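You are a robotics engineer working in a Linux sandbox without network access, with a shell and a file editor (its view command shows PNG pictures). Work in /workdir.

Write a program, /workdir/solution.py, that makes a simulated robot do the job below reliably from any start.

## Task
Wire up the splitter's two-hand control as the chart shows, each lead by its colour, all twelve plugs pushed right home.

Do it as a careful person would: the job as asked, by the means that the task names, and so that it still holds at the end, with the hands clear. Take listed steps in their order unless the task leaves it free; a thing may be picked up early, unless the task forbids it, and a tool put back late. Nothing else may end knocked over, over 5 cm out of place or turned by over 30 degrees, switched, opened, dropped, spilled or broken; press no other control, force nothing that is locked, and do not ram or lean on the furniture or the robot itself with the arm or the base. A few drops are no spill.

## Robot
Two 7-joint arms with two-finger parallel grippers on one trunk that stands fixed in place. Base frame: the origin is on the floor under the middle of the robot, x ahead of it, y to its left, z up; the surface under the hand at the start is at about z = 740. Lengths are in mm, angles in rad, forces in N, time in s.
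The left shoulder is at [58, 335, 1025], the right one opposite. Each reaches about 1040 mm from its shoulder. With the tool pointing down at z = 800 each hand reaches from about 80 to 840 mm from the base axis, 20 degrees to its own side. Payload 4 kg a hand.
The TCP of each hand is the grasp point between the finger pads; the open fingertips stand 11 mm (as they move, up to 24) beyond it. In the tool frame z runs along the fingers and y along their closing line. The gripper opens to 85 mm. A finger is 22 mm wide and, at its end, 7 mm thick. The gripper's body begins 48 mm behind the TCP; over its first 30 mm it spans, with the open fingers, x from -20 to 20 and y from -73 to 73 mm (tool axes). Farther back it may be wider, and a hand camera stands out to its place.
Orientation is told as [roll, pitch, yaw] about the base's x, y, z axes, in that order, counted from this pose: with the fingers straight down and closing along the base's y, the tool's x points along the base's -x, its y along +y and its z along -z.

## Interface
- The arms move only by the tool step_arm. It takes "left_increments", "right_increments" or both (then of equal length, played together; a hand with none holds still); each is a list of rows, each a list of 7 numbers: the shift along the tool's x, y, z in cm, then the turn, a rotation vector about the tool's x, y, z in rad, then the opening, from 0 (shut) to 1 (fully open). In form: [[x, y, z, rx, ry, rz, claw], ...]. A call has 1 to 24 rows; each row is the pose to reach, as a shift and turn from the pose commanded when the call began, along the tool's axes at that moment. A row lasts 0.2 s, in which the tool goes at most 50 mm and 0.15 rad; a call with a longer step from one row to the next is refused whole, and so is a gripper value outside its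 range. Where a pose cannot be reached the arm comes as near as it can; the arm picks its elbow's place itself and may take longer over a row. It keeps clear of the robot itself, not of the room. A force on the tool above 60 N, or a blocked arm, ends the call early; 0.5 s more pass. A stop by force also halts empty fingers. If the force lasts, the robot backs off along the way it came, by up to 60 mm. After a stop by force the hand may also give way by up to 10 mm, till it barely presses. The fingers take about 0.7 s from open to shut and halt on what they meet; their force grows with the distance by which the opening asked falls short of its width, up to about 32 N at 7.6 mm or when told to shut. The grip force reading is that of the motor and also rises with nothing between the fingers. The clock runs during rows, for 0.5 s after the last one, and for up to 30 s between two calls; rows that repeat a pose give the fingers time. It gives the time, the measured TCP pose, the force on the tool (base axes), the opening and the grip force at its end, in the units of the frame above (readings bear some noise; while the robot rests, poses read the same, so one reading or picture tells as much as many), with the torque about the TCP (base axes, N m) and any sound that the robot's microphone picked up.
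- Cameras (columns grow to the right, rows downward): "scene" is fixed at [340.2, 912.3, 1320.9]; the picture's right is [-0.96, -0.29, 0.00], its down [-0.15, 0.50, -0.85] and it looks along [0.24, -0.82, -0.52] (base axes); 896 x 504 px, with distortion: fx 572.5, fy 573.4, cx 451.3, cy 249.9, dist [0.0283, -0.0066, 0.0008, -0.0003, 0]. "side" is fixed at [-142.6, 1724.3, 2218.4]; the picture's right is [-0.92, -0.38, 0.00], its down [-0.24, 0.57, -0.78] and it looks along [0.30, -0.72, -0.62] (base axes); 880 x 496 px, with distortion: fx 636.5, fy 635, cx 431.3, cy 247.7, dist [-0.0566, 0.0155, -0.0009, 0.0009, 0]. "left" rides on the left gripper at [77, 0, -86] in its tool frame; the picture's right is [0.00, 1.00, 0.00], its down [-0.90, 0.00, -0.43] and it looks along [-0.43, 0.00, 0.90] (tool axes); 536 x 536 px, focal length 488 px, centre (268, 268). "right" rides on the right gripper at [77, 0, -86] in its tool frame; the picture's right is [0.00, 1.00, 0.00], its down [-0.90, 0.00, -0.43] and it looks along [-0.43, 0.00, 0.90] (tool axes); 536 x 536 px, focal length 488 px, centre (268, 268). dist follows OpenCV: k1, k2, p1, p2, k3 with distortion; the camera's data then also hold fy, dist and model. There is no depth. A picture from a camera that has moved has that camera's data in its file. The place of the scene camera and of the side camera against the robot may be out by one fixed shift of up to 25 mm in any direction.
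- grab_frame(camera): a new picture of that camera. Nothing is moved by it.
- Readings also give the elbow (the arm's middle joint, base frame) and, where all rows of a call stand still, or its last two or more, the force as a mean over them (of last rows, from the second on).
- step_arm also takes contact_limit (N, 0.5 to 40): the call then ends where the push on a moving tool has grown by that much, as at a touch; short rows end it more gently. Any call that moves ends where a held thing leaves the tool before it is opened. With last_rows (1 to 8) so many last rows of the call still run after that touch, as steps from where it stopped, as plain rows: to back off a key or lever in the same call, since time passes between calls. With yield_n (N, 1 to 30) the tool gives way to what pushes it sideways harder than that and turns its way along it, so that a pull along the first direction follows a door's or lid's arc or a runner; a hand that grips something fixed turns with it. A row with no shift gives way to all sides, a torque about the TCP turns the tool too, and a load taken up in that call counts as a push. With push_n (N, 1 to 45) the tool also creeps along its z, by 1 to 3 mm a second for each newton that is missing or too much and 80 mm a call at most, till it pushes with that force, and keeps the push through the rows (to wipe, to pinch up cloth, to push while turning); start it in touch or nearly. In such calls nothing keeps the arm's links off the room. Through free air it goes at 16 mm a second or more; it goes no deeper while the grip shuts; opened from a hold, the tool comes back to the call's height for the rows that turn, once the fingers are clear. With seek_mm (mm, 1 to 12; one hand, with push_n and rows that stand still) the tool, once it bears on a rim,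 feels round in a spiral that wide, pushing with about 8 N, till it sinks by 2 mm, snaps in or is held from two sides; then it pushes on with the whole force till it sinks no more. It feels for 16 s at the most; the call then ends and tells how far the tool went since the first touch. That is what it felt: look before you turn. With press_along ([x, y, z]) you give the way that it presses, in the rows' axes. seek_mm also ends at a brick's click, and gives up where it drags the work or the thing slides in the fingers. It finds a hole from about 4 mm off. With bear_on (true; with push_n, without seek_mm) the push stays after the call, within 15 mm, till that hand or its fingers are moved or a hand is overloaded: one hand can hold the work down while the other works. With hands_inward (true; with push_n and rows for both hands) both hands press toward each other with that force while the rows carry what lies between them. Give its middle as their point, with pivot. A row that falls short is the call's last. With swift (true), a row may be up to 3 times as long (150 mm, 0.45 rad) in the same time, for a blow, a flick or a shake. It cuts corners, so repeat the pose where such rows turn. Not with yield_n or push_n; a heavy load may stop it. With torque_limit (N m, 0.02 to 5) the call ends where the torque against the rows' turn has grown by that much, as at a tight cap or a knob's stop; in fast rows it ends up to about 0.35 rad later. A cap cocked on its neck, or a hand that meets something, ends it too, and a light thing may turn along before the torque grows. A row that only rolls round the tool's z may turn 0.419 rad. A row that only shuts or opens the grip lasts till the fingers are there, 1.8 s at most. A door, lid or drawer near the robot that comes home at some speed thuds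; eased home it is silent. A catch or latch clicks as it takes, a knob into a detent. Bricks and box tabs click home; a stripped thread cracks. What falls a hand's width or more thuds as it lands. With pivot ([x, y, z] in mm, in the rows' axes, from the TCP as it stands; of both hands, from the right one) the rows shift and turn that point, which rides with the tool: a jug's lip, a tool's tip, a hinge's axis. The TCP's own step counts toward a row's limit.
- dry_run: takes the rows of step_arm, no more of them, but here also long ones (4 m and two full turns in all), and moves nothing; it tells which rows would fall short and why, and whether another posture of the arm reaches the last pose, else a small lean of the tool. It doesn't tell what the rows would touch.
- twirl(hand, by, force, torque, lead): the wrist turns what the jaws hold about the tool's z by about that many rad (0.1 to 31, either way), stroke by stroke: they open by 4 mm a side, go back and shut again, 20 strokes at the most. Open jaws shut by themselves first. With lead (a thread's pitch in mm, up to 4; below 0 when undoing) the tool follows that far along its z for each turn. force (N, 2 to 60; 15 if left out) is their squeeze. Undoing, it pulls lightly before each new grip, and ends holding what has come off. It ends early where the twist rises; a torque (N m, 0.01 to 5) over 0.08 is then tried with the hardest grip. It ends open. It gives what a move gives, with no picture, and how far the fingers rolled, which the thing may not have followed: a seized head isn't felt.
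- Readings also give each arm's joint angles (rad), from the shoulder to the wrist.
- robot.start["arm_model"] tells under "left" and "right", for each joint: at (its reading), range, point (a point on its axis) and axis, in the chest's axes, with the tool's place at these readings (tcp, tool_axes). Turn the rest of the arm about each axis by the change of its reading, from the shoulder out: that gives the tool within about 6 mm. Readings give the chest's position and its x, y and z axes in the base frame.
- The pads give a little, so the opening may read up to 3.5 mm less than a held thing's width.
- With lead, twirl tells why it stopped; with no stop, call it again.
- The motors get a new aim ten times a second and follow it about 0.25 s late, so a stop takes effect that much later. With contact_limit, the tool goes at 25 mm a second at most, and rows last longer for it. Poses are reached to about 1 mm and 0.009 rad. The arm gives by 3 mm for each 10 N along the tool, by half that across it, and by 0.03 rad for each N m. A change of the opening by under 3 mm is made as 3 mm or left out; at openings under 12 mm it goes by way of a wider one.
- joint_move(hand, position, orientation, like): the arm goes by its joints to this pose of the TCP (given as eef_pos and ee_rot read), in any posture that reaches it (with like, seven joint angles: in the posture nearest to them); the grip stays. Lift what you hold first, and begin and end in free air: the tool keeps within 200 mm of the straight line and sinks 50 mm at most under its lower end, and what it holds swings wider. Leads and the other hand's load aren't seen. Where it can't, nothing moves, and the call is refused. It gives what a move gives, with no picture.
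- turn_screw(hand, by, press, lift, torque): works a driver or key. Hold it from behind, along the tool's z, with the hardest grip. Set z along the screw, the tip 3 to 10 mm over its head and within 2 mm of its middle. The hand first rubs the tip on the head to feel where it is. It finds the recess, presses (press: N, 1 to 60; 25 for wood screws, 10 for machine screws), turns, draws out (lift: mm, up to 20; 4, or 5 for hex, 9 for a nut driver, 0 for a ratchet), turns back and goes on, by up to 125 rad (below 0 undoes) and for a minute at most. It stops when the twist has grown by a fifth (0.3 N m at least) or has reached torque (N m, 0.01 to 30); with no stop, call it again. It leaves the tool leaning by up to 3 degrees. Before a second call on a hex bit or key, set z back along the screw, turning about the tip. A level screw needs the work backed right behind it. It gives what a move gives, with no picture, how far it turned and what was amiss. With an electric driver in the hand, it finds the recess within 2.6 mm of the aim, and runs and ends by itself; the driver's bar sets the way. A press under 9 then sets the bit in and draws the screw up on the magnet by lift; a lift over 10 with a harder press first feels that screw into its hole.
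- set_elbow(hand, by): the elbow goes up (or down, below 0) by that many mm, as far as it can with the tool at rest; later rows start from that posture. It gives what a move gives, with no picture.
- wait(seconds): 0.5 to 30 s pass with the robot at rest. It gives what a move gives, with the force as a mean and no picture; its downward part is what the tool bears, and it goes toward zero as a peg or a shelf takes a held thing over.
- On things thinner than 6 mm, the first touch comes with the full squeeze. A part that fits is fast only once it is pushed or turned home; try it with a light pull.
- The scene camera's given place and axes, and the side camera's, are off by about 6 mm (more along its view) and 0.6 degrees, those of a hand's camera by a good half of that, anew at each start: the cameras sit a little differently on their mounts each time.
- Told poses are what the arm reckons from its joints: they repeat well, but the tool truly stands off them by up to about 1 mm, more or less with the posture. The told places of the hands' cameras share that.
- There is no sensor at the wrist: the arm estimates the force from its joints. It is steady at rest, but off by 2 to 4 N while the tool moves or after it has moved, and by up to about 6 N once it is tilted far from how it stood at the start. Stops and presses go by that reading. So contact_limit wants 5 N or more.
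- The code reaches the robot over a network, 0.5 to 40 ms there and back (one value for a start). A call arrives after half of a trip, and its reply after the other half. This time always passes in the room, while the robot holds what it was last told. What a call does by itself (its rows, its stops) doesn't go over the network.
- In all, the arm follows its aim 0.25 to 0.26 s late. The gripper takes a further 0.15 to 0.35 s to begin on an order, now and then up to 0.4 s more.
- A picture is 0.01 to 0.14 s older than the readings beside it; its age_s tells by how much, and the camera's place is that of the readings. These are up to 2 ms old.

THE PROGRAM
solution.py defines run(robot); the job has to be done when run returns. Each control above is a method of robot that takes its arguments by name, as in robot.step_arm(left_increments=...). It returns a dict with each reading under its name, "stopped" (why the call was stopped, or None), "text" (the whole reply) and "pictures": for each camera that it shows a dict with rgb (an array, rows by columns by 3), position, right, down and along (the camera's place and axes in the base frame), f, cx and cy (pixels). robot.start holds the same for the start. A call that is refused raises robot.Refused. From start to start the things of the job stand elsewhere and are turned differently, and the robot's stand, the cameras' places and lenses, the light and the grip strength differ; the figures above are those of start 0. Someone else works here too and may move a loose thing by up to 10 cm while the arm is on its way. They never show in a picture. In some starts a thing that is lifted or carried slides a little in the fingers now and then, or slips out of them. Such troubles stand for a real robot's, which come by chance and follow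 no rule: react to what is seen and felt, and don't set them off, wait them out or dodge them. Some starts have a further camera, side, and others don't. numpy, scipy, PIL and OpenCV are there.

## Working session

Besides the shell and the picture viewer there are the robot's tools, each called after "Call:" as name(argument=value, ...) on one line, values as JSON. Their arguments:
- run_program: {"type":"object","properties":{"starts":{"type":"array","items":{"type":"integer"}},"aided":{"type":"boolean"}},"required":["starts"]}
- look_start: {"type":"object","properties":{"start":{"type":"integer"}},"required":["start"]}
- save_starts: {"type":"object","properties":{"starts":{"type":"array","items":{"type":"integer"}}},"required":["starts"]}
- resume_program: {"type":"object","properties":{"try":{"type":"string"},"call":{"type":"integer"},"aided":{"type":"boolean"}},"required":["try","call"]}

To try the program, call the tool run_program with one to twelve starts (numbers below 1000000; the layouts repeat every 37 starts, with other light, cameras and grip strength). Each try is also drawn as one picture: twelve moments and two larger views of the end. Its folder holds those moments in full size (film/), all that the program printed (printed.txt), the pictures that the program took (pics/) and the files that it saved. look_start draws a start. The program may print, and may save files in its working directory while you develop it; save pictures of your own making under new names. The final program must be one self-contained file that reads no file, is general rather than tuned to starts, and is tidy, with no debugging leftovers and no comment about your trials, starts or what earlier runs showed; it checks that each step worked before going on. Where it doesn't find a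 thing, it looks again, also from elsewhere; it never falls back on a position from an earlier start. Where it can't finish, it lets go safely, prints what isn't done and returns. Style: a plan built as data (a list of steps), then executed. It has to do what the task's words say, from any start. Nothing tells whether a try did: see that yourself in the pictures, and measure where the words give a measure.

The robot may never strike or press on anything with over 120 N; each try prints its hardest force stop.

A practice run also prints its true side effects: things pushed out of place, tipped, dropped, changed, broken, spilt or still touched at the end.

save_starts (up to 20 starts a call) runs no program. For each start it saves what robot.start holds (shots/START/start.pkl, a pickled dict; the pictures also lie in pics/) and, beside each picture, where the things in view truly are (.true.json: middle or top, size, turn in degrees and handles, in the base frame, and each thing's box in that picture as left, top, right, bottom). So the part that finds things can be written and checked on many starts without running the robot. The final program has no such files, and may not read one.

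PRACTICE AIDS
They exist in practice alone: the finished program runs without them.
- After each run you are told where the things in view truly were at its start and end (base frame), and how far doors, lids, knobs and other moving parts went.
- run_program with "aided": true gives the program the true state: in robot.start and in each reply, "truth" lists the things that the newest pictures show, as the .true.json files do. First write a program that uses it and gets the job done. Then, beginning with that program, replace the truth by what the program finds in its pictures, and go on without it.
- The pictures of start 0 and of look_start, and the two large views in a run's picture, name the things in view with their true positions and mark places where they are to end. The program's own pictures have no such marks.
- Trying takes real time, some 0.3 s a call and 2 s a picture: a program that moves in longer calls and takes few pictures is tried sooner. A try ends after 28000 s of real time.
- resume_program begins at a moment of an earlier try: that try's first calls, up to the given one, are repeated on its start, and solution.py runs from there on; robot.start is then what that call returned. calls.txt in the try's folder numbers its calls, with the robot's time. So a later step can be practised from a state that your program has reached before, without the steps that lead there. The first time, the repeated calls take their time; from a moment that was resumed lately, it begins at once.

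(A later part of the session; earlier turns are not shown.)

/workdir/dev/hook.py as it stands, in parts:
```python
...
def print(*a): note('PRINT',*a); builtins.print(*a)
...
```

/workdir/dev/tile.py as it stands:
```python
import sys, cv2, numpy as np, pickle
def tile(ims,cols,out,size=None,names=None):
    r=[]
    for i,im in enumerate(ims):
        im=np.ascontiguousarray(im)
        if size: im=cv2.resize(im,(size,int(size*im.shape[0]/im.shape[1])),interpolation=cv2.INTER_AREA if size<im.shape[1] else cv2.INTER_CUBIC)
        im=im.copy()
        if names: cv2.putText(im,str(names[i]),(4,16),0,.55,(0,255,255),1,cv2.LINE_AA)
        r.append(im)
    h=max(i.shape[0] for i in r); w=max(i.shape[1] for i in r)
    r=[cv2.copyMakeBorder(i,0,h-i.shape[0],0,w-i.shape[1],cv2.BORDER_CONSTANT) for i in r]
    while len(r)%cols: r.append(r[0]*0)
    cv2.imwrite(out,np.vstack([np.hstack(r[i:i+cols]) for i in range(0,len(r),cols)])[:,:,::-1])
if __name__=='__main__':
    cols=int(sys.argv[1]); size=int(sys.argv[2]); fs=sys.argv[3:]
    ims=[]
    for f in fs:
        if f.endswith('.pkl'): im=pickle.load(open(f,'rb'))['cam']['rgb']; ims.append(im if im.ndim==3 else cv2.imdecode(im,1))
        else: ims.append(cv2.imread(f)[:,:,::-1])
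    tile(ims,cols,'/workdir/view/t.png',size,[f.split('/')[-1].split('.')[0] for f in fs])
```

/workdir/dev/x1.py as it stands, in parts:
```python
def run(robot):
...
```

View /workdir/view/t.png

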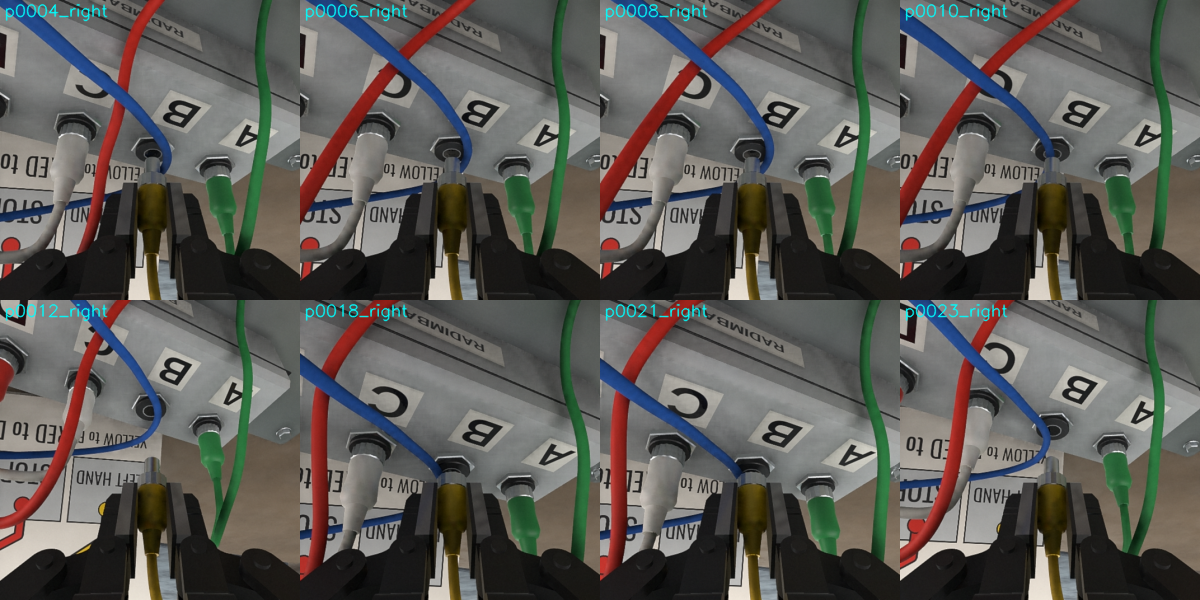

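```bash
cd /workdir; python - <<'EOF'
import glob,re,subprocess
fs=[]
for d in ['runs/019_start15','runs/019_start18','runs/019_start26','runs/018_start8','runs/019_start34']:
    L=open(d+'/log.txt').read().split('\n')
    for i,l in enumerate(L):
        if re.match(r'>> standing [BE] ',l) and 'let_go' in L[i-1]:
            m=re.match(r'#(\d+) pic (\w+)',L[i-1]); fs.append(f'{d}/p{int(m[1]):04d}_{m[2]}.pkl'); print(d[-2:],l[3:], m[1])
subprocess.run(['python','dev/tile.py','5','260']+fs)
EOF
grep -A40 -m1 "mouth B" runs/019_start15/log.txt | grep ">> \(rock\|tap\|held\)" | cut -c4-30 | tr '\n' ';'
```

```text
15 standing B [2.   0.75] 515
15 standing E [1.26 0.  ] 599
18 standing B [1.45 1.25] 597
18 standing E [1.61 1.75] 684
26 standing B [1.93 0.75] 437
26 standing E [1.42 0.5 ] 538
t8 standing B [1.79 1.25] 450
t8 standing E [1.71 0.25] 537
34 standing B [1.93 3.25] 432
34 standing E [2.01 0.  ] 549
tap 0 0 0.9;tap 1.5 0 1.0;tap -1.5 0 4.6;rock 22 3 13.4 ['snap'];rock 20 3 13.6 ['snap'];held [ 1.5  -1.   -0.05] 0.;tap 0 0 2.4;tap 1.5 0 2.5;tap -1.5 0 2.5;tap 3 0 5.7;rock 22 3 14.8 ['snap'];rock 20 3 15.0 ['snap'];
```

View /workdir/view/t.png

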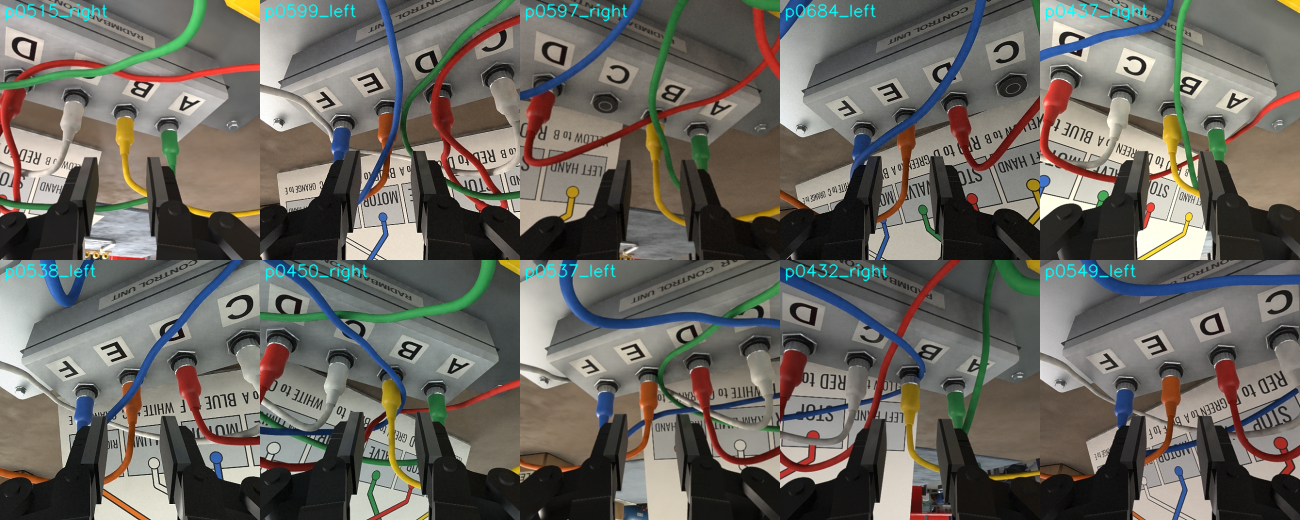

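```bash
cd /workdir; ls; ls src dev runs; wc -l src/*
```

```text
__pycache__
dev
pics
runs
shots
solution.py
src
start0
view
dev:
base0.py
base1.py
build.sh
cal.pkl
geo.py
hook.py
kin.py
lib.py
m_one.py
m_survey.py
m_x.py
mkx.py
mont.py
ortho.py
sim.py
sum.py
t1.py
t10.py
t11.py
t12.py
t13.py
t14.py
t15.py
t2.py
t3.py
t4.py
t5.py
t6.py
t7.py
t8.py
t9.py
tile.py
x1.py

runs:
003_start0
004_start0
005_start0
006_start0
007_start0
008_start0
009_start0
010_start1
010_start11
010_start15
010_start18
010_start2
010_start22
010_start26
010_start3
010_start33
010_start34
010_start5
010_start8
011_start0
012_start0
012_start3
013_start0
013_start3
014_start0
015_start0
016_start0
017_start0
018_start1
018_start2
018_start5
018_start8
019_start15
019_start18
019_start26
019_start34
020_start34
021_start34

src:
p1_geom.py
p2_board.py
p3_chart.py
p4_plug.py
p5_robot.py
p6_job.py
  161 src/p1_geom.py
  106 src/p2_board.py
   40 src/p3_chart.py
  205 src/p4_plug.py
  127 src/p5_robot.py
  513 src/p6_job.py
 1152 total
```

```bash
cd /workdir; cat src/p1*; cat src/p2*
```

```text
from collections import namedtuple
from itertools import combinations, permutations, product

import cv2
import numpy as np
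from scipy.interpolate import make_interp_spline
from scipy.optimize import least_squares, linear_sum_assignment
from scipy.spatial.transform import Rotation, Slerp

# ------------------------------------------------------------------ the parts (mm)

TABLE_Z = 740.0
DEVICES = ("LEFT HAND", "STOP", "VALVE", "MOTOR", "RAM LIMIT", "RIGHT HAND")
PORTS = tuple("ABCDEF")
# The mouths of the sockets in the board's frame: backward, to the left, above the bench.
SOCKETS = {name: np.array([0.0, 195.0 - 78 * i, 44.0]) for i, name in enumerate(DEVICES)}
SOCKETS.update({name: np.array([116.0, 105.0 - 42 * i, 61.0]) for i, name in enumerate(PORTS)})
# The housings on the board: from and to backward, half width, height of the top.
HOUSINGS = ((-80, 16, 228, 40), (-76, -36, 220, 66), (66, 134, 131, 56))

# A plug by the distance from its tip: the pin's and the collar's ends, the middle, the radii.
PIN, COLLAR, MIDDLE, PLUG_RADIUS = 13.3, 20.2, 25.0, 7.45
# How far the middle of a plug that is home stands above the socket's mouth.
SEATED = MIDDLE - PIN
PROFILE = np.array([(0, 3.2), (1, 4), (13.2, 4), (13.3, 7.45), (20.2, 7.45), (20.3, 7.15), (28, 6.7), (35.5, 7.1),
                    (38.8, 6.2), (41, 4.15), (50.5, 2.9), (50.6, 2.15), (99, 2.15)])

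# Hue and its tolerance (degrees) and the least saturation of each coloured lead.
HUES = {"red": (3, 9, 0.5), "orange": (22, 8, 0.6), "yellow": (51, 14, 0.5),
        "green": (128, 32, 0.36), "blue": (218, 20, 0.45)}
COLOURS = (*HUES, "white")

# ------------------------------------------------------------------ geometry

UP = np.array([0.0, 0.0, 1.0])
SIDE = {"left": 1, "right": -1}
OTHER = {"left": "right", "right": "left"}


def unit(v):
    v = np.asarray(v, float)
    return v / np.linalg.norm(v, axis=-1, keepdims=True)


def turn(vector):
    return Rotation.from_rotvec(vector).as_matrix()


def turn_between(a, b):
    """The rotation vector, in the axes of a, that takes orientation a to b."""
    return Rotation.from_matrix(a.T @ b).as_rotvec()


def from_angles(angles):
    return Rotation.from_euler("xyz", angles).as_matrix() @ np.diag([-1.0, 1.0, -1.0])


def attitude(heading, lean=0.0, roll=0.0):
    """Tool axes with the fingers swung from straight down toward a heading (degrees)."""
    return from_angles(np.radians([0, -lean, heading])) @ turn([0, 0, np.radians(roll)])


def toward(heading):
    return np.array([np.cos(np.radians(heading)), np.sin(np.radians(heading)), 0.0])


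def heading_of(vector):
    return np.degrees(np.arctan2(vector[1], vector[0]))


def ramp(value, low, high):
    return np.clip((value - low) / (high - low), 0, 1)


def sample(image, pixels):
    """An image's values at any array of (column, row); zero outside of it."""
    flat = np.nan_to_num(pixels, nan=-9).clip(-9, 9999).astype(np.float32).reshape(-1, 2)
    count = len(flat)
    grid = np.resize(flat, (count // 1024 + 1, 1024, 2))
    values = cv2.remap(image, grid, None, cv2.INTER_LINEAR)
    return values.reshape(-1, *image.shape[2:])[:count].reshape(pixels.shape[:-1] + image.shape[2:])


class View:
    """One picture of a hand camera; mount is the camera's shift and turn on its bracket."""

    def __init__(self, hand, picture, mount):
        self.hand = hand
        self.rgb = np.asarray(picture["rgb"], np.float32) / 255
        self.f = float(picture["f"])
        self.centre = np.array([picture["cx"], picture["cy"]], float) - 0.5
        told = np.column_stack([picture[k] for k in ("right", "down", "along")])
        self.told = np.array(picture["position"], float), Rotation.from_matrix(told).as_matrix()
        self.place(mount)
        self.masks, self.slopes = {}, None

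    def place(self, mount):
        position, axes = self.told
        self.position, self.axes = position + axes @ mount[:3], axes @ turn(mount[3:])

    def project(self, points):
        local = (points - self.position) @ self.axes
        return self.centre + self.f * local[..., :2] / np.maximum(local[..., 2:], 1e-3)

    def on_level(self, pixels, z):
        """Where the rays of these pixels meet a level plane."""
        rays = np.concatenate([(pixels - self.centre) / self.f, np.ones_like(pixels[..., :1])], -1) @ self.axes.T
        return self.position + rays * (z - self.position[2]) / np.minimum(rays[..., 2:], -1e-3)

    def sees(self, points, margin=0):
        pixels = self.project(points)
        return ((pixels >= margin) & (pixels < np.array(self.rgb.shape[1::-1]) - 1 - margin)).all(-1)

    def gray(self):
        return cv2.cvtColor(self.rgb, cv2.COLOR_RGB2GRAY)

    def edges(self):
        """The products xx, xy and yy of the picture's slopes, scaled by the steepest slope close by."""
        if self.slopes is None:
            soft = cv2.GaussianBlur(np.sqrt(self.rgb + 0.01), (0, 0), 0.9)
            dx, dy = (cv2.Sobel(soft, -1, *order, scale=1 / 8) for order in ((1, 0), (0, 1)))
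            slopes = np.dstack([(a * b).sum(-1) for a, b in ((dx, dx), (dx, dy), (dy, dy))])
            steepest = cv2.blur(cv2.dilate(np.sqrt(slopes[..., 0] + slopes[..., 2]), np.ones((3, 3))), (3, 3))
            self.slopes = slopes / (steepest[..., None] + 0.012) ** 2
        return self.slopes

    def mask(self, colour):
        """How much each pixel looks like a lead of that colour, from 0 to 1."""
        if colour not in self.masks:
            hue, sat, val = cv2.split(cv2.cvtColor(cv2.GaussianBlur(self.rgb, (0, 0), 0.7), cv2.COLOR_RGB2HSV))
            if colour == "white":
                usual = np.median(val)
                found = ramp(sat, 0.27, 0.19) * ramp(val, 1.1 * usual, 1.45 * usual)
            else:
                middle, width, least = HUES[colour]
                off = np.abs((hue - middle + 180) % 360 - 180)
                found = ramp(off, width + 3, width - 3) * ramp(sat, least - 0.08, least + 0.05) * ramp(val, 0.06, 0.13)
            self.masks[colour] = found.astype(np.float32)
        return self.masks[colour]


def plane_grid(low, high, z, step):
    """Points of a level plane; the first index runs along x and the second along y."""
    x, y = np.meshgrid(np.arange(low[0], high[0], step), np.arange(low[1], high[1], step), indexing="ij")
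    return np.stack([x, y, np.full_like(x, z, float)], -1)


def radii(half, step):
    span = np.arange(-half, half + 1) * step
    return np.hypot(*np.meshgrid(span, span))



def peaks(scores, count, apart):
    """The (row, column) of an image's highest places that lie apart from each other."""
    scores, found = scores.copy(), []
    for _ in range(count):
        row, column = np.unravel_index(scores.argmax(), scores.shape)
        found.append((row, column))
        cv2.circle(scores, (int(column), int(row)), int(apart), -9, -1)
    return found

# ------------------------------------------------------------------ seeing the board


class Board:
    """The mounting plate, with its origin on the bench under the middle of the devices' sockets."""

    def __init__(self, pose):
        self.pose = np.array(pose, float)
        self.origin, self.axes = self.pose[:3], turn([0, 0, self.pose[3]])
        self.heading = np.degrees(self.pose[3])

    def to_base(self, local):
        return self.origin + np.asarray(local, float) @ self.axes.T

    def to_local(self, points):
        return (points - self.origin) @ self.axes

    def socket(self, name):
        return self.to_base(SOCKETS[name])

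    def height(self, points, margin=0.0):
        """The z of the bench or of the housing at these places."""
        local = self.to_local(points)
        top = np.zeros(local.shape[:-1])
        for front, back, half, height in HOUSINGS:
            over = ((local[..., 0] > front - margin) & (local[..., 0] < back + margin)
                    & (np.abs(local[..., 1]) < half + margin))
            top = np.maximum(top, over * height)
        return top + self.origin[2]


def find_board(views):
    """The board's rough pose from the pattern of its dark sockets and two coloured boxes, or None."""
    low, high, step = (300, -500), (950, 500), 2.0
    r = radii(8, step)
    inner, outer = r <= 8.5, (r > 12) & (r <= 16)
    spot = (outer / outer.sum() - inner / inner.sum()).astype(np.float32)

    def merged(z, feature):
        grid = plane_grid(low, high, TABLE_Z + z, step)
        return np.max([feature(v, v.project(grid)) * v.sees(grid, 15) for v in views], 0).astype(np.float32)

    def dark_spots(view, pixels):
        flat = np.log(sample(cv2.GaussianBlur(view.gray(), (0, 0), 1), pixels) + 0.03)
        return np.clip(cv2.filter2D(flat, -1, spot), 0, 1)

    rows = {z: merged(z, dark_spots) for z in {s[2] for s in SOCKETS.values()}}
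    cues = [(rows[s[2]], s) for s in SOCKETS.values()]
    for name, colour in (("STOP", "yellow"), ("MOTOR", "blue")):
        box = merged(40, lambda view, pixels: cv2.blur(sample(view.mask(colour), pixels), (31, 31)))
        cues.append((3 * box, SOCKETS[name] - [30, 0, 0]))
    best = (0, None)
    for yaw in np.radians(np.arange(-30, 30.1, 1)):
        total = 0
        for image, offset in cues:
            dx, dy = (turn([0, 0, yaw]) @ offset)[:2] / step
            total = total + cv2.warpAffine(image, np.float32([[1, 0, -dy], [0, 1, -dx]]), image.shape[::-1])
        i, j = np.unravel_index(total.argmax(), total.shape)
        if total[i, j] > best[0]:
            best = (total[i, j], [low[0] + i * step, low[1] + j * step, TABLE_Z, yaw])
    return Board(best[1]) if best[0] > 7 else None


def find_mouth(view, guess, reach):
    """The middle of the bright ring round a socket's hole near a guess, in its plane, or None."""
    step, half = 0.25, 34
    if not view.sees(guess, 25):
        return None
    span = reach + half * step
    grid = plane_grid(guess - span, guess + span, guess[2], step)
    flat = np.sqrt(sample(view.gray(), view.project(grid)))
    r = radii(half, step)
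    blur = max(0.45, 0.9 * np.linalg.norm(guess - view.position) / view.f)
    ring = np.exp(-0.5 * ((r - 4.9) / blur) ** 2) + 0.25 * ramp(r, 4.4, 5.4)
    match = cv2.matchTemplate(flat, ring.astype(np.float32), cv2.TM_CCOEFF_NORMED, mask=(r < 8).astype(np.float32))
    match = np.nan_to_num(match, posinf=0)
    i, j = np.unravel_index(match.argmax(), match.shape)
    return grid[i + half, j + half] if match[i, j] > 0.55 else None


def fit_board(views, board):
    """Fit the board's pose and both cameras' mounts to the sockets seen; None if too few are."""
    spread = np.tile([2.5, 2.5, 6, 0.005, 0.005, 0.005], 2)
    state = np.r_[board.pose, np.zeros(12)]

    def apply(state):
        mounts = {"left": state[4:10], "right": state[10:16]}
        for view in views:
            view.place(mounts[view.hand])
        return Board(state[:4]), mounts

    def misses(state):
        board, _ = apply(state)
        return np.concatenate([view.project(board.socket(name)) - pixel for view, name, pixel in seen])

    for reach in (9, 3):
        board, _ = apply(state)
        found = [(view, name, find_mouth(view, board.socket(name), reach)) for view in views for name in SOCKETS]
        seen = [(view, name, view.project(mouth)) for view, name, mouth in found if mouth is not None]
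        if min(sum(view.hand == hand for view, _, _ in seen) for hand in SIDE) < 10:
            return None
        state = least_squares(lambda s: np.r_[misses(s) / 1.5, s[4:] / spread, (s[2] - TABLE_Z) / 0.5], state,
                              loss="soft_l1", x_scale=np.r_[1, 1, 1, 0.003, spread]).x
    return apply(state) if np.median(np.abs(misses(state))) < 2 else None
```

```bash
cd /workdir; cat src/p3*; cat src/p4*; cat src/p5*
```

```text
# ------------------------------------------------------------------ reading the chart


def dot_maps(view):
    """For each colour, how much each pixel looks like the middle of a dot on the chart."""
    r = radii(12, 1.0)
    inner, rim, outer = ((part / part.sum()).astype(np.float32) for part in (r <= 4, (r > 4.5) & (r < 7), r > 8.5))
    gray = np.log(view.gray() + 0.05)
    maps = {colour: cv2.filter2D(view.mask(colour), -1, inner - outer) for colour in HUES}
    maps["white"] = np.clip(2 * cv2.filter2D(gray, -1, inner - rim), 0, 0.5)
    return maps


def dot_rows(view):
    """Rows of six evenly spaced dots, best first, as (score, distance, colours from left to right)."""
    maps, level = dot_maps(view), TABLE_Z + 130
    dots = [view.on_level(np.array(peak[::-1], float), level) for colour in HUES for peak in peaks(maps[colour], 6, 14)]
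    rows = np.array([a + np.outer(np.arange(6) - i, b - a) / (j - i) for a, b in permutations(dots, 2)
                     if 40 < a[1] - b[1] < 600 and abs(a[0] - b[0]) < 0.6 * (a[1] - b[1])
                     for i, j in combinations(range(6), 2) if j - i > 1]).reshape(-1, 6, 3)
    matches = np.stack([sample(maps[colour], view.project(rows)) for colour in COLOURS], -1)
    found = []
    for row, match in zip(rows, matches):
        slots, colours = linear_sum_assignment(match, maximize=True)
        picked = match[slots, colours]
        if picked[colours != COLOURS.index("white")].min() > 0.3:
            found.append((picked.sum(), row[:, 0].mean(), [COLOURS[k] for k in colours]))
    return sorted(found, reverse=True)


def read_chart(view):
    """The device and the port of each colour, or None; the chart's lower row of dots are the devices."""
    rows = dot_rows(view)
    others = [row for row in rows if abs(row[1] - rows[0][1]) > 90]
    if not others:
        return None
    (_, _, devices), (_, _, ports) = sorted([rows[0], others[0]], key=lambda row: row[1])
    return {colour: (DEVICES[devices.index(colour)], PORTS[ports.index(colour)]) for colour in COLOURS}

# ------------------------------------------------------------------ seeing a plug


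class Plug:
    """Where a plug is: its middle and the way that its pin points."""

    def __init__(self, middle, axis, score=0.0):
        self.middle, self.axis, self.score = np.array(middle, float), unit(axis), score

    def at(self, distance):
        """The point on the axis that far from the tip."""
        return self.middle + (MIDDLE - distance) * self.axis

    def into(self, place, axes):
        return Plug(axes.T @ (self.middle - place), axes.T @ self.axis, self.score)

    def out_of(self, place, axes):
        return Plug(place + axes @ self.middle, axes @ self.axis, self.score)


def radius(distance):
    return np.interp(distance, *PROFILE.T)


def outline():
    """Pairs of near points along a plug's visible edges, as (from the tip, across, toward the eye)."""
    along = np.r_[2:13:2.0, 14.5, 16.5, 18.5, 22:39:2.0, 43:51:1.5]
    pairs = [[(s, side * radius(s), 0) for s in (at - 0.4, at + 0.4)] for at in along for side in (-1, 1)]
    for s, r, widest in ((0.5, 3.6, 0.9), (PIN, PLUG_RADIUS, 1.2), (COLLAR, 7.3, 1.2)):
        pairs += [[(s, r * np.sin(a), r * np.cos(a)) for a in (at - 0.05, at + 0.05)]
                  for at in np.linspace(-widest, widest, 8)]
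    return np.array(pairs).transpose(1, 0, 2)


def colour_probes():
    """Points that should and should not show the lead's colour, and their weights."""
    inside = [(s, c, 3) for s in (24, 29, 34) for c in (-4.8, 0, 4.8)] + [(s, 0, 1) for s in (42, 46, 50, 54)]
    outside = [(s, c * (radius(s) + 3), 0) for s in (23, 29, 35, 47, 52) for c in (-1, 1)]
    outside += [(16, c, 5) for c in (-4, 0, 4)] + [(6, c, 0) for c in (-7.5, 7.5)] + [(s, 0, 2) for s in (-4, 3, 8)]
    weights = np.r_[np.full(len(inside), 1 / len(inside)), np.full(len(outside), -1 / len(outside))]
    return np.array(inside + outside, float), weights


FAIR_FIT, GOOD_FIT = 0.95, 1.65
OUTLINE = outline()
PROBES, PROBE_WEIGHTS = colour_probes()


def plug_pixels(view, middles, axes, points):
    """The pixels of these model points for each of many plug poses."""
    across = unit(np.cross(axes, view.position - middles))
    frames = np.stack([-axes, across, np.cross(across, axes)], 1)
    return view.project(middles[:, None] + (points - [MIDDLE, 0, 0]) @ frames)


def colour_fit(view, colour, middles, axes):
    return sample(view.mask(colour), plug_pixels(view, middles, axes, PROBES)) @ PROBE_WEIGHTS


def edge_fit(view, middles, axes):
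    first, second = (plug_pixels(view, middles, axes, points) for points in OUTLINE)
    tx, ty = np.moveaxis(unit(second - first + 1e-9), -1, 0)
    xx, xy, yy = np.moveaxis(sample(view.edges(), (first + second) / 2), -1, 0)
    crossing = np.clip(xx * ty * ty - 2 * xy * tx * ty + yy * tx * tx, 0, xx + yy)
    return 2 * (np.sqrt(crossing) - 0.7 * np.sqrt(xx + yy - crossing + 1e-9)).mean(-1)


def full_fit(views, colour, middles, axes):
    return np.mean([colour_fit(view, colour, middles, axes) + edge_fit(view, middles, axes) for view in views], 0)


def sight_plug(views, colour, guess, shift=2.0, depth=5.0, tilt=0.1, penalty=None):
    """The pose near a guess that fits the views best; shift, depth (mm) and tilt (rad) say how near."""
    random = np.random.default_rng(0)
    ray = unit(guess.middle - views[0].position)
    across = unit(np.cross(guess.axis, ray))
    shifts, tilts = np.array([across, np.cross(across, ray), ray]), np.array([across, np.cross(across, guess.axis)])
    mean, cover = np.zeros(5), np.diag(np.array([shift, shift, depth, tilt, tilt]) ** 2)
    for _ in range(22):
        tries = np.vstack([mean, random.multivariate_normal(mean, cover, 180)])
        middles, axes = guess.middle + tries[:, :3] @ shifts, unit(guess.axis + tries[:, 3:] @ tilts)
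        scores = full_fit(views, colour, middles, axes)
        order = np.argsort(-(scores - (penalty(middles, axes) if penalty else 0)))
        steps = tries[order[:22]] - mean
        mean, cover = mean + steps.mean(0), 0.25 * cover + 0.75 * steps.T @ steps / len(steps)
    return Plug(middles[order[0]], axes[order[0]], scores[order[0]])


def settle_depth(views, colour, view, plug):
    """Slide and tip a plug in the ways that one view cannot tell, till it fits all the views best."""
    ray = unit(plug.middle - view.position)
    depth, tilt = np.array(list(product(np.arange(-45, 46), np.arange(-0.6, 0.61, 0.1)))).T[..., None]
    middles, axes = plug.middle + depth * ray, unit(plug.axis + tilt * unit(ray - ray @ plug.axis * plug.axis))
    scores = full_fit(views, colour, middles, axes)
    return Plug(middles[scores.argmax()], axes[scores.argmax()], scores.max())


def merge_sightings(views, plugs):
    """The one plug that several views show, and by how many mm they disagree."""
    pull, push, lean = np.zeros((3, 3)), np.zeros(3), np.zeros((3, 3))
    for view, plug in zip(views, plugs):
        distance, ray = np.linalg.norm(plug.middle - view.position), unit(plug.middle - view.position)
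        across = unit(np.cross(plug.axis, ray))
        trust = 0.05 + ramp(plug.score, 0.9, GOOD_FIT)
        weight = trust * (np.eye(3) - 0.94 * np.outer(ray, ray)) / distance ** 2
        pull, push = pull + weight, push + weight @ plug.middle
        lean += trust * (np.outer(across, across) + 0.02 * (np.eye(3) - np.outer(plug.axis, plug.axis))) / distance
    middle, axis = np.linalg.solve(pull, push), np.linalg.eigh(lean)[1][:, 0]
    miss = max(np.linalg.norm(np.cross(middle - v.position, unit(p.middle - v.position))) for v, p in zip(views, plugs))
    return Plug(middle, axis * np.sign(axis @ plugs[0].axis), np.mean([plug.score for plug in plugs])), miss


def best_apart(middles, scores, count, apart):
    """The indices of the best scores whose places lie apart from each other."""
    scores, chosen = scores.copy(), []
    for _ in range(count):
        chosen.append(scores.argmax())
        scores[np.linalg.norm(middles - middles[chosen[-1]], axis=1) < apart] = -np.inf
    return chosen


def find_hanging(views, colour, near, reach):
    """The plug that hangs within reach of a place, pin down."""
    middles = near + np.stack(np.meshgrid(*[np.arange(-r, r + 1, 3.0) for r in reach]), -1).reshape(-1, 3)
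    showing = np.median([sample(cv2.blur(v.mask(colour), (9, 9)), v.project(middles + 4 * UP)) for v in views], 0)
    middles = middles[np.argsort(-showing)[:max(50, min(4000, int((showing > 0.4).sum())))]]
    leans = unit([(0, 0, -1)] + [tilt * toward(heading) - UP for tilt, step in ((0.25, 60), (0.55, 30))
                                 for heading in range(0, 360, step)])
    middles, axes = np.repeat(middles, len(leans), 0), np.tile(leans, (len(middles), 1))
    scores = np.mean([colour_fit(view, colour, middles, axes) for view in views], 0)
    guesses = [settle_depth(views, colour, view, sight_plug([view], colour, Plug(middles[i], axes[i])))
               for i in best_apart(middles, scores, 5, 10) for view in views]
    guesses.sort(key=lambda plug: -plug.score)
    return max((sight_plug(views, colour, guess, 1.5, 2.5) for guess in guesses[:3]), key=lambda plug: plug.score)


def find_lying(view, colour, board):
    """The plugs of a colour that lie on the bench or on the board, best first."""
    size, mask = int(10 * view.f / (view.position[2] - TABLE_Z)) | 1, view.mask(colour)
    blobs = cv2.blur(mask, (size, size)) - 0.8 * cv2.blur(mask, (4 * size + 1, 4 * size + 1))
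    stride = max(2, size // 4)
    spots = stride * np.argwhere(blobs[::stride, ::stride] > 0.3)[:, ::-1].astype(float)
    low, high = (view.on_level(spots, TABLE_Z + PLUG_RADIUS + z) for z in (0, 40))
    bodies = np.where(board.height(high)[:, None] > TABLE_Z + 20, high, low)
    back, across, _ = board.to_local(bodies).T
    strengths = sample(blobs, spots) - 9.0 * ((bodies[:, 0] < 250) | (back > np.where(abs(across) < 330, 200, 330)))
    bodies = bodies[np.argsort(-strengths)[:min(500, (strengths > 0).sum())]]
    if not len(bodies):
        return []
    ways = np.array([toward(heading) for heading in range(0, 360, 12)])
    axes = np.tile(ways, (len(bodies), 1))
    middles = np.repeat(bodies, len(ways), 0) + 4.5 * axes
    scores = colour_fit(view, colour, middles, axes) + 0.3 * edge_fit(view, middles, axes)
    found = []
    for i in best_apart(middles + 5 * axes, scores, 9, 10):
        z = middles[i, 2]
        found.append(sight_plug([view], colour, Plug(middles[i], axes[i]),
                                penalty=lambda m, a: ((m[:, 2] - z) / 25) ** 2 + (a[:, 2] / 0.6) ** 2))
    found.sort(key=lambda plug: -plug.score)
    return [plug for k, plug in enumerate(found) if plug.score > GOOD_FIT
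            and all(np.linalg.norm(plug.middle - better.middle) > 11 for better in found[:k])]


Grasp = namedtuple("Grasp", "cost point plug opening by_body")


def lying_grasps(view, plugs, board):
    """Ways to pinch these plugs from above, by the body or by the cable behind it."""
    clutter = cv2.blur(np.max([view.mask(colour) for colour in COLOURS], 0), (3, 3))
    grasps = []
    for plug in plugs:
        across = unit(np.cross(UP, plug.axis))
        for distance, half, openings, price in ((29, 8.5, (28, 21), 0), (60, 5, (20, 15), 0.22)):
            for opening, shift in product(openings, (0, -1, 1)):
                point = plug.at(distance) + shift * (opening / 2 - half - 1) * across
                sideways = [y for y in np.arange(-opening / 2 - 8, opening / 2 + 8.1)
                            if abs(y + (point - plug.middle) @ across) > half]
                swept = point + np.array([x * plug.axis + y * across for x in range(-12, 13, 3) for y in sideways])
                links = point + np.array([x * plug.axis + y * across for x in (-13, 13) for y in range(-36, 37, 12)])
                cost = price + sample(clutter, view.project(swept)).mean() + 0.02 * abs(shift) + 0.4 / opening
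                cost += (board.height(links).max() > point[2] + 12) + 0.1 * (2.2 - plug.score) + abs(plug.axis[2]) / 3
                grasps.append(Grasp(cost, point, plug, opening, price == 0))
    return grasps


def sight_held(view, hand_pose, guess):
    """The plug between the fingers as their own camera shows it; it and the guess are in the tool's axes."""
    grid = np.array(list(product(np.arange(-13, 13.1, 0.5), np.arange(-1.5, 1.6, 0.5), np.arange(-0.3, 0.21, 0.05))))
    along, across, tilt = grid.T[..., None]
    middles = guess.middle * [1, 0, 1] + along * guess.axis + across * [0, 1, 0]
    ways = np.cos(tilt) * guess.axis + np.sin(tilt) * np.cross([0, 1, 0], guess.axis)
    place, axes = hand_pose
    scores = edge_fit(view, place + middles @ axes.T, ways @ axes.T)
    best = (scores - 0.01 * ((along / 4) ** 2 + (tilt / 0.1) ** 2)[:, 0]).argmax()
    note(f"held {grid[best].round(2)} {scores[best]:.2f}")
    return Plug(middles[best], guess.axis, scores[best])


def sight_standing(view, colour, mouth):
    """How well a plug of that colour is seen in a socket, and by how many mm it stands above home."""
    grid = np.array(list(product([0], np.arange(-1.5, 1.6, 0.5), np.arange(-3, 9, 0.25))))
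    middles, axes = mouth + SEATED * UP + grid, np.tile(-UP, (len(grid), 1))
    scores = colour_fit(view, colour, middles, axes) + edge_fit(view, middles, axes)
    return scores.max() * view.sees(mouth + SEATED * UP, 30), grid[scores.argmax(), 2]

# ------------------------------------------------------------------ moving the arms


class Trouble(Exception):
    """A step did not work out."""


class Arms:
    """Both arms, moved by poses in the base frame."""

    ROW_TIME, MOST_ROWS, FULL_OPENING = 0.2, 24, 85.0

    def __init__(self, robot):
        self.robot = robot
        self.state = dict(robot.start)
        self.aim = {hand: self.pose(hand) for hand in SIDE}
        self.claw = {hand: min(1.0, self.opening(hand) / self.FULL_OPENING) for hand in SIDE}
        self.mounts = {hand: np.zeros(6) for hand in SIDE}
        self.sounds = []

    def pose(self, hand):
        return np.array(self.state[hand + "_eef_pos"], float), from_angles(self.state[hand + "_ee_rot"])

    def opening(self, hand):
        return float(self.state[hand + "_opening"])

    def joints(self, hand):
        return np.array(self.state[hand + "_joint angles"], float)

    def call(self, control, **arguments):
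        try:
            reply = getattr(self.robot, control)(**arguments)
        except self.robot.Refused as refusal:
            raise Trouble(f"{control} was refused: {refusal}") from refusal
        self.state.update(reply)
        if reply.get("heard"):
            self.sounds.append(str(reply["heard"]))
        return reply

    def heard(self, word):
        return any(word in sound for sound in self.sounds)

    def wait(self, seconds):
        self.call("wait", seconds=seconds)

    def look(self, hand):
        return View(hand, self.robot.grab_frame(camera=hand)["pictures"][hand], self.mounts[hand])

    def rows(self, hand, poses):
        place, axes = self.aim[hand]
        return [[*map(float, axes.T @ (p - place) / 10), *map(float, turn_between(axes, r)), self.claw[hand]]
                for p, r in poses]

    def reaches(self, hand, *path):
        reply = self.robot.dry_run(**{hand + "_increments": self.rows(hand, path)})
        return not any("fall short" in key for key in reply)

    def play(self, poses, **options):
        """Send each hand through its poses, one a row; returns why it was stopped, or None."""
        for first in range(0, len(next(iter(poses.values()))), self.MOST_ROWS):
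            part = {hand: row[first:first + self.MOST_ROWS] for hand, row in poses.items()}
            reply = self.call("step_arm", **{h + "_increments": self.rows(h, p) for h, p in part.items()}, **options)
            for hand in part:
                self.aim[hand] = self.pose(hand) if reply["stopped"] else part[hand][-1]
            if reply["stopped"]:
                return reply["stopped"]
        return None

    def move(self, paths, speed=240.0, spin=0.7, ease=3, **options):
        """Take the hands together through their lists of (place, axes), evened out over that many rows."""
        legs = max(len(path) for path in paths.values())
        paths = {h: [self.aim[h], *path, *[path[-1]] * (legs - len(path))] for h, path in paths.items()}
        lasts = [max(max(np.linalg.norm(path[i + 1][0] - path[i][0]) / speed,
                         np.linalg.norm(turn_between(path[i][1], path[i + 1][1])) / spin, 1e-3)
                     for path in paths.values()) for i in range(legs)]
        marks = np.r_[0, np.cumsum(lasts)]
        count = int(np.ceil(marks[-1] / self.ROW_TIME))
        times = np.clip(np.arange(2 - ease, count + ease) / count, 0, 1) * marks[-1]
        poses = {}
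        for hand, path in paths.items():
            places = make_interp_spline(marks, [place for place, _ in path], k=1)(times)
            turns = Slerp(marks, Rotation.from_matrix([axes for _, axes in path]))(times)
            poses[hand] = [(places[i:i + ease].mean(0), turns[i:i + ease].mean().as_matrix())
                           for i in range(count + ease - 1)]
        return self.play(poses, **options)

    def travel(self, paths, **options):
        """A move through free air, which has to arrive."""
        stopped = self.move(paths, **options)
        short = [hand for hand in paths if np.linalg.norm(self.pose(hand)[0] - paths[hand][-1][0]) > 12
                 or np.linalg.norm(turn_between(self.pose(hand)[1], paths[hand][-1][1])) > 0.1]
        for hand in short:
            self.aim[hand] = self.pose(hand)
        if stopped or short:
            raise Trouble(stopped or f"the {short[0]} hand fell short of its aim")

    def go(self, hand, *path, **options):
        self.travel({hand: list(path)}, **options)

    def feel(self, hand, pose, limit):
        """Go slowly to a pose; True if something in the way pushed back that hard."""
        return bool(self.move({hand: [pose]}, speed=25, ease=1, contact_limit=limit))

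    def shifted(self, hand, shift):
        place, axes = self.aim[hand]
        return place + shift, axes

    def set_opening(self, hand, opening):
        """The opening that the fingers take with the next move."""
        self.claw[hand] = float(opening) / self.FULL_OPENING

    def grip(self, hand, opening):
        self.set_opening(hand, opening)
        self.play({hand: [self.aim[hand]]})
        return self.opening(hand)

    def elbow_to(self, hand, z):
        self.call("set_elbow", hand=hand, by=float(z - self.state[hand + "_elbow"][2]))

    def swing_to(self, hand, place, axes, like):
        """Go by the joints to a pose, in the posture nearest to the given one."""
        angles = Rotation.from_matrix(axes @ np.diag([-1.0, 1.0, -1.0])).as_euler("xyz")
        self.call("joint_move", hand=hand, position=[*map(float, place)], orientation=[*map(float, angles)],
                  like=list(like))
        self.aim[hand] = self.pose(hand)
```

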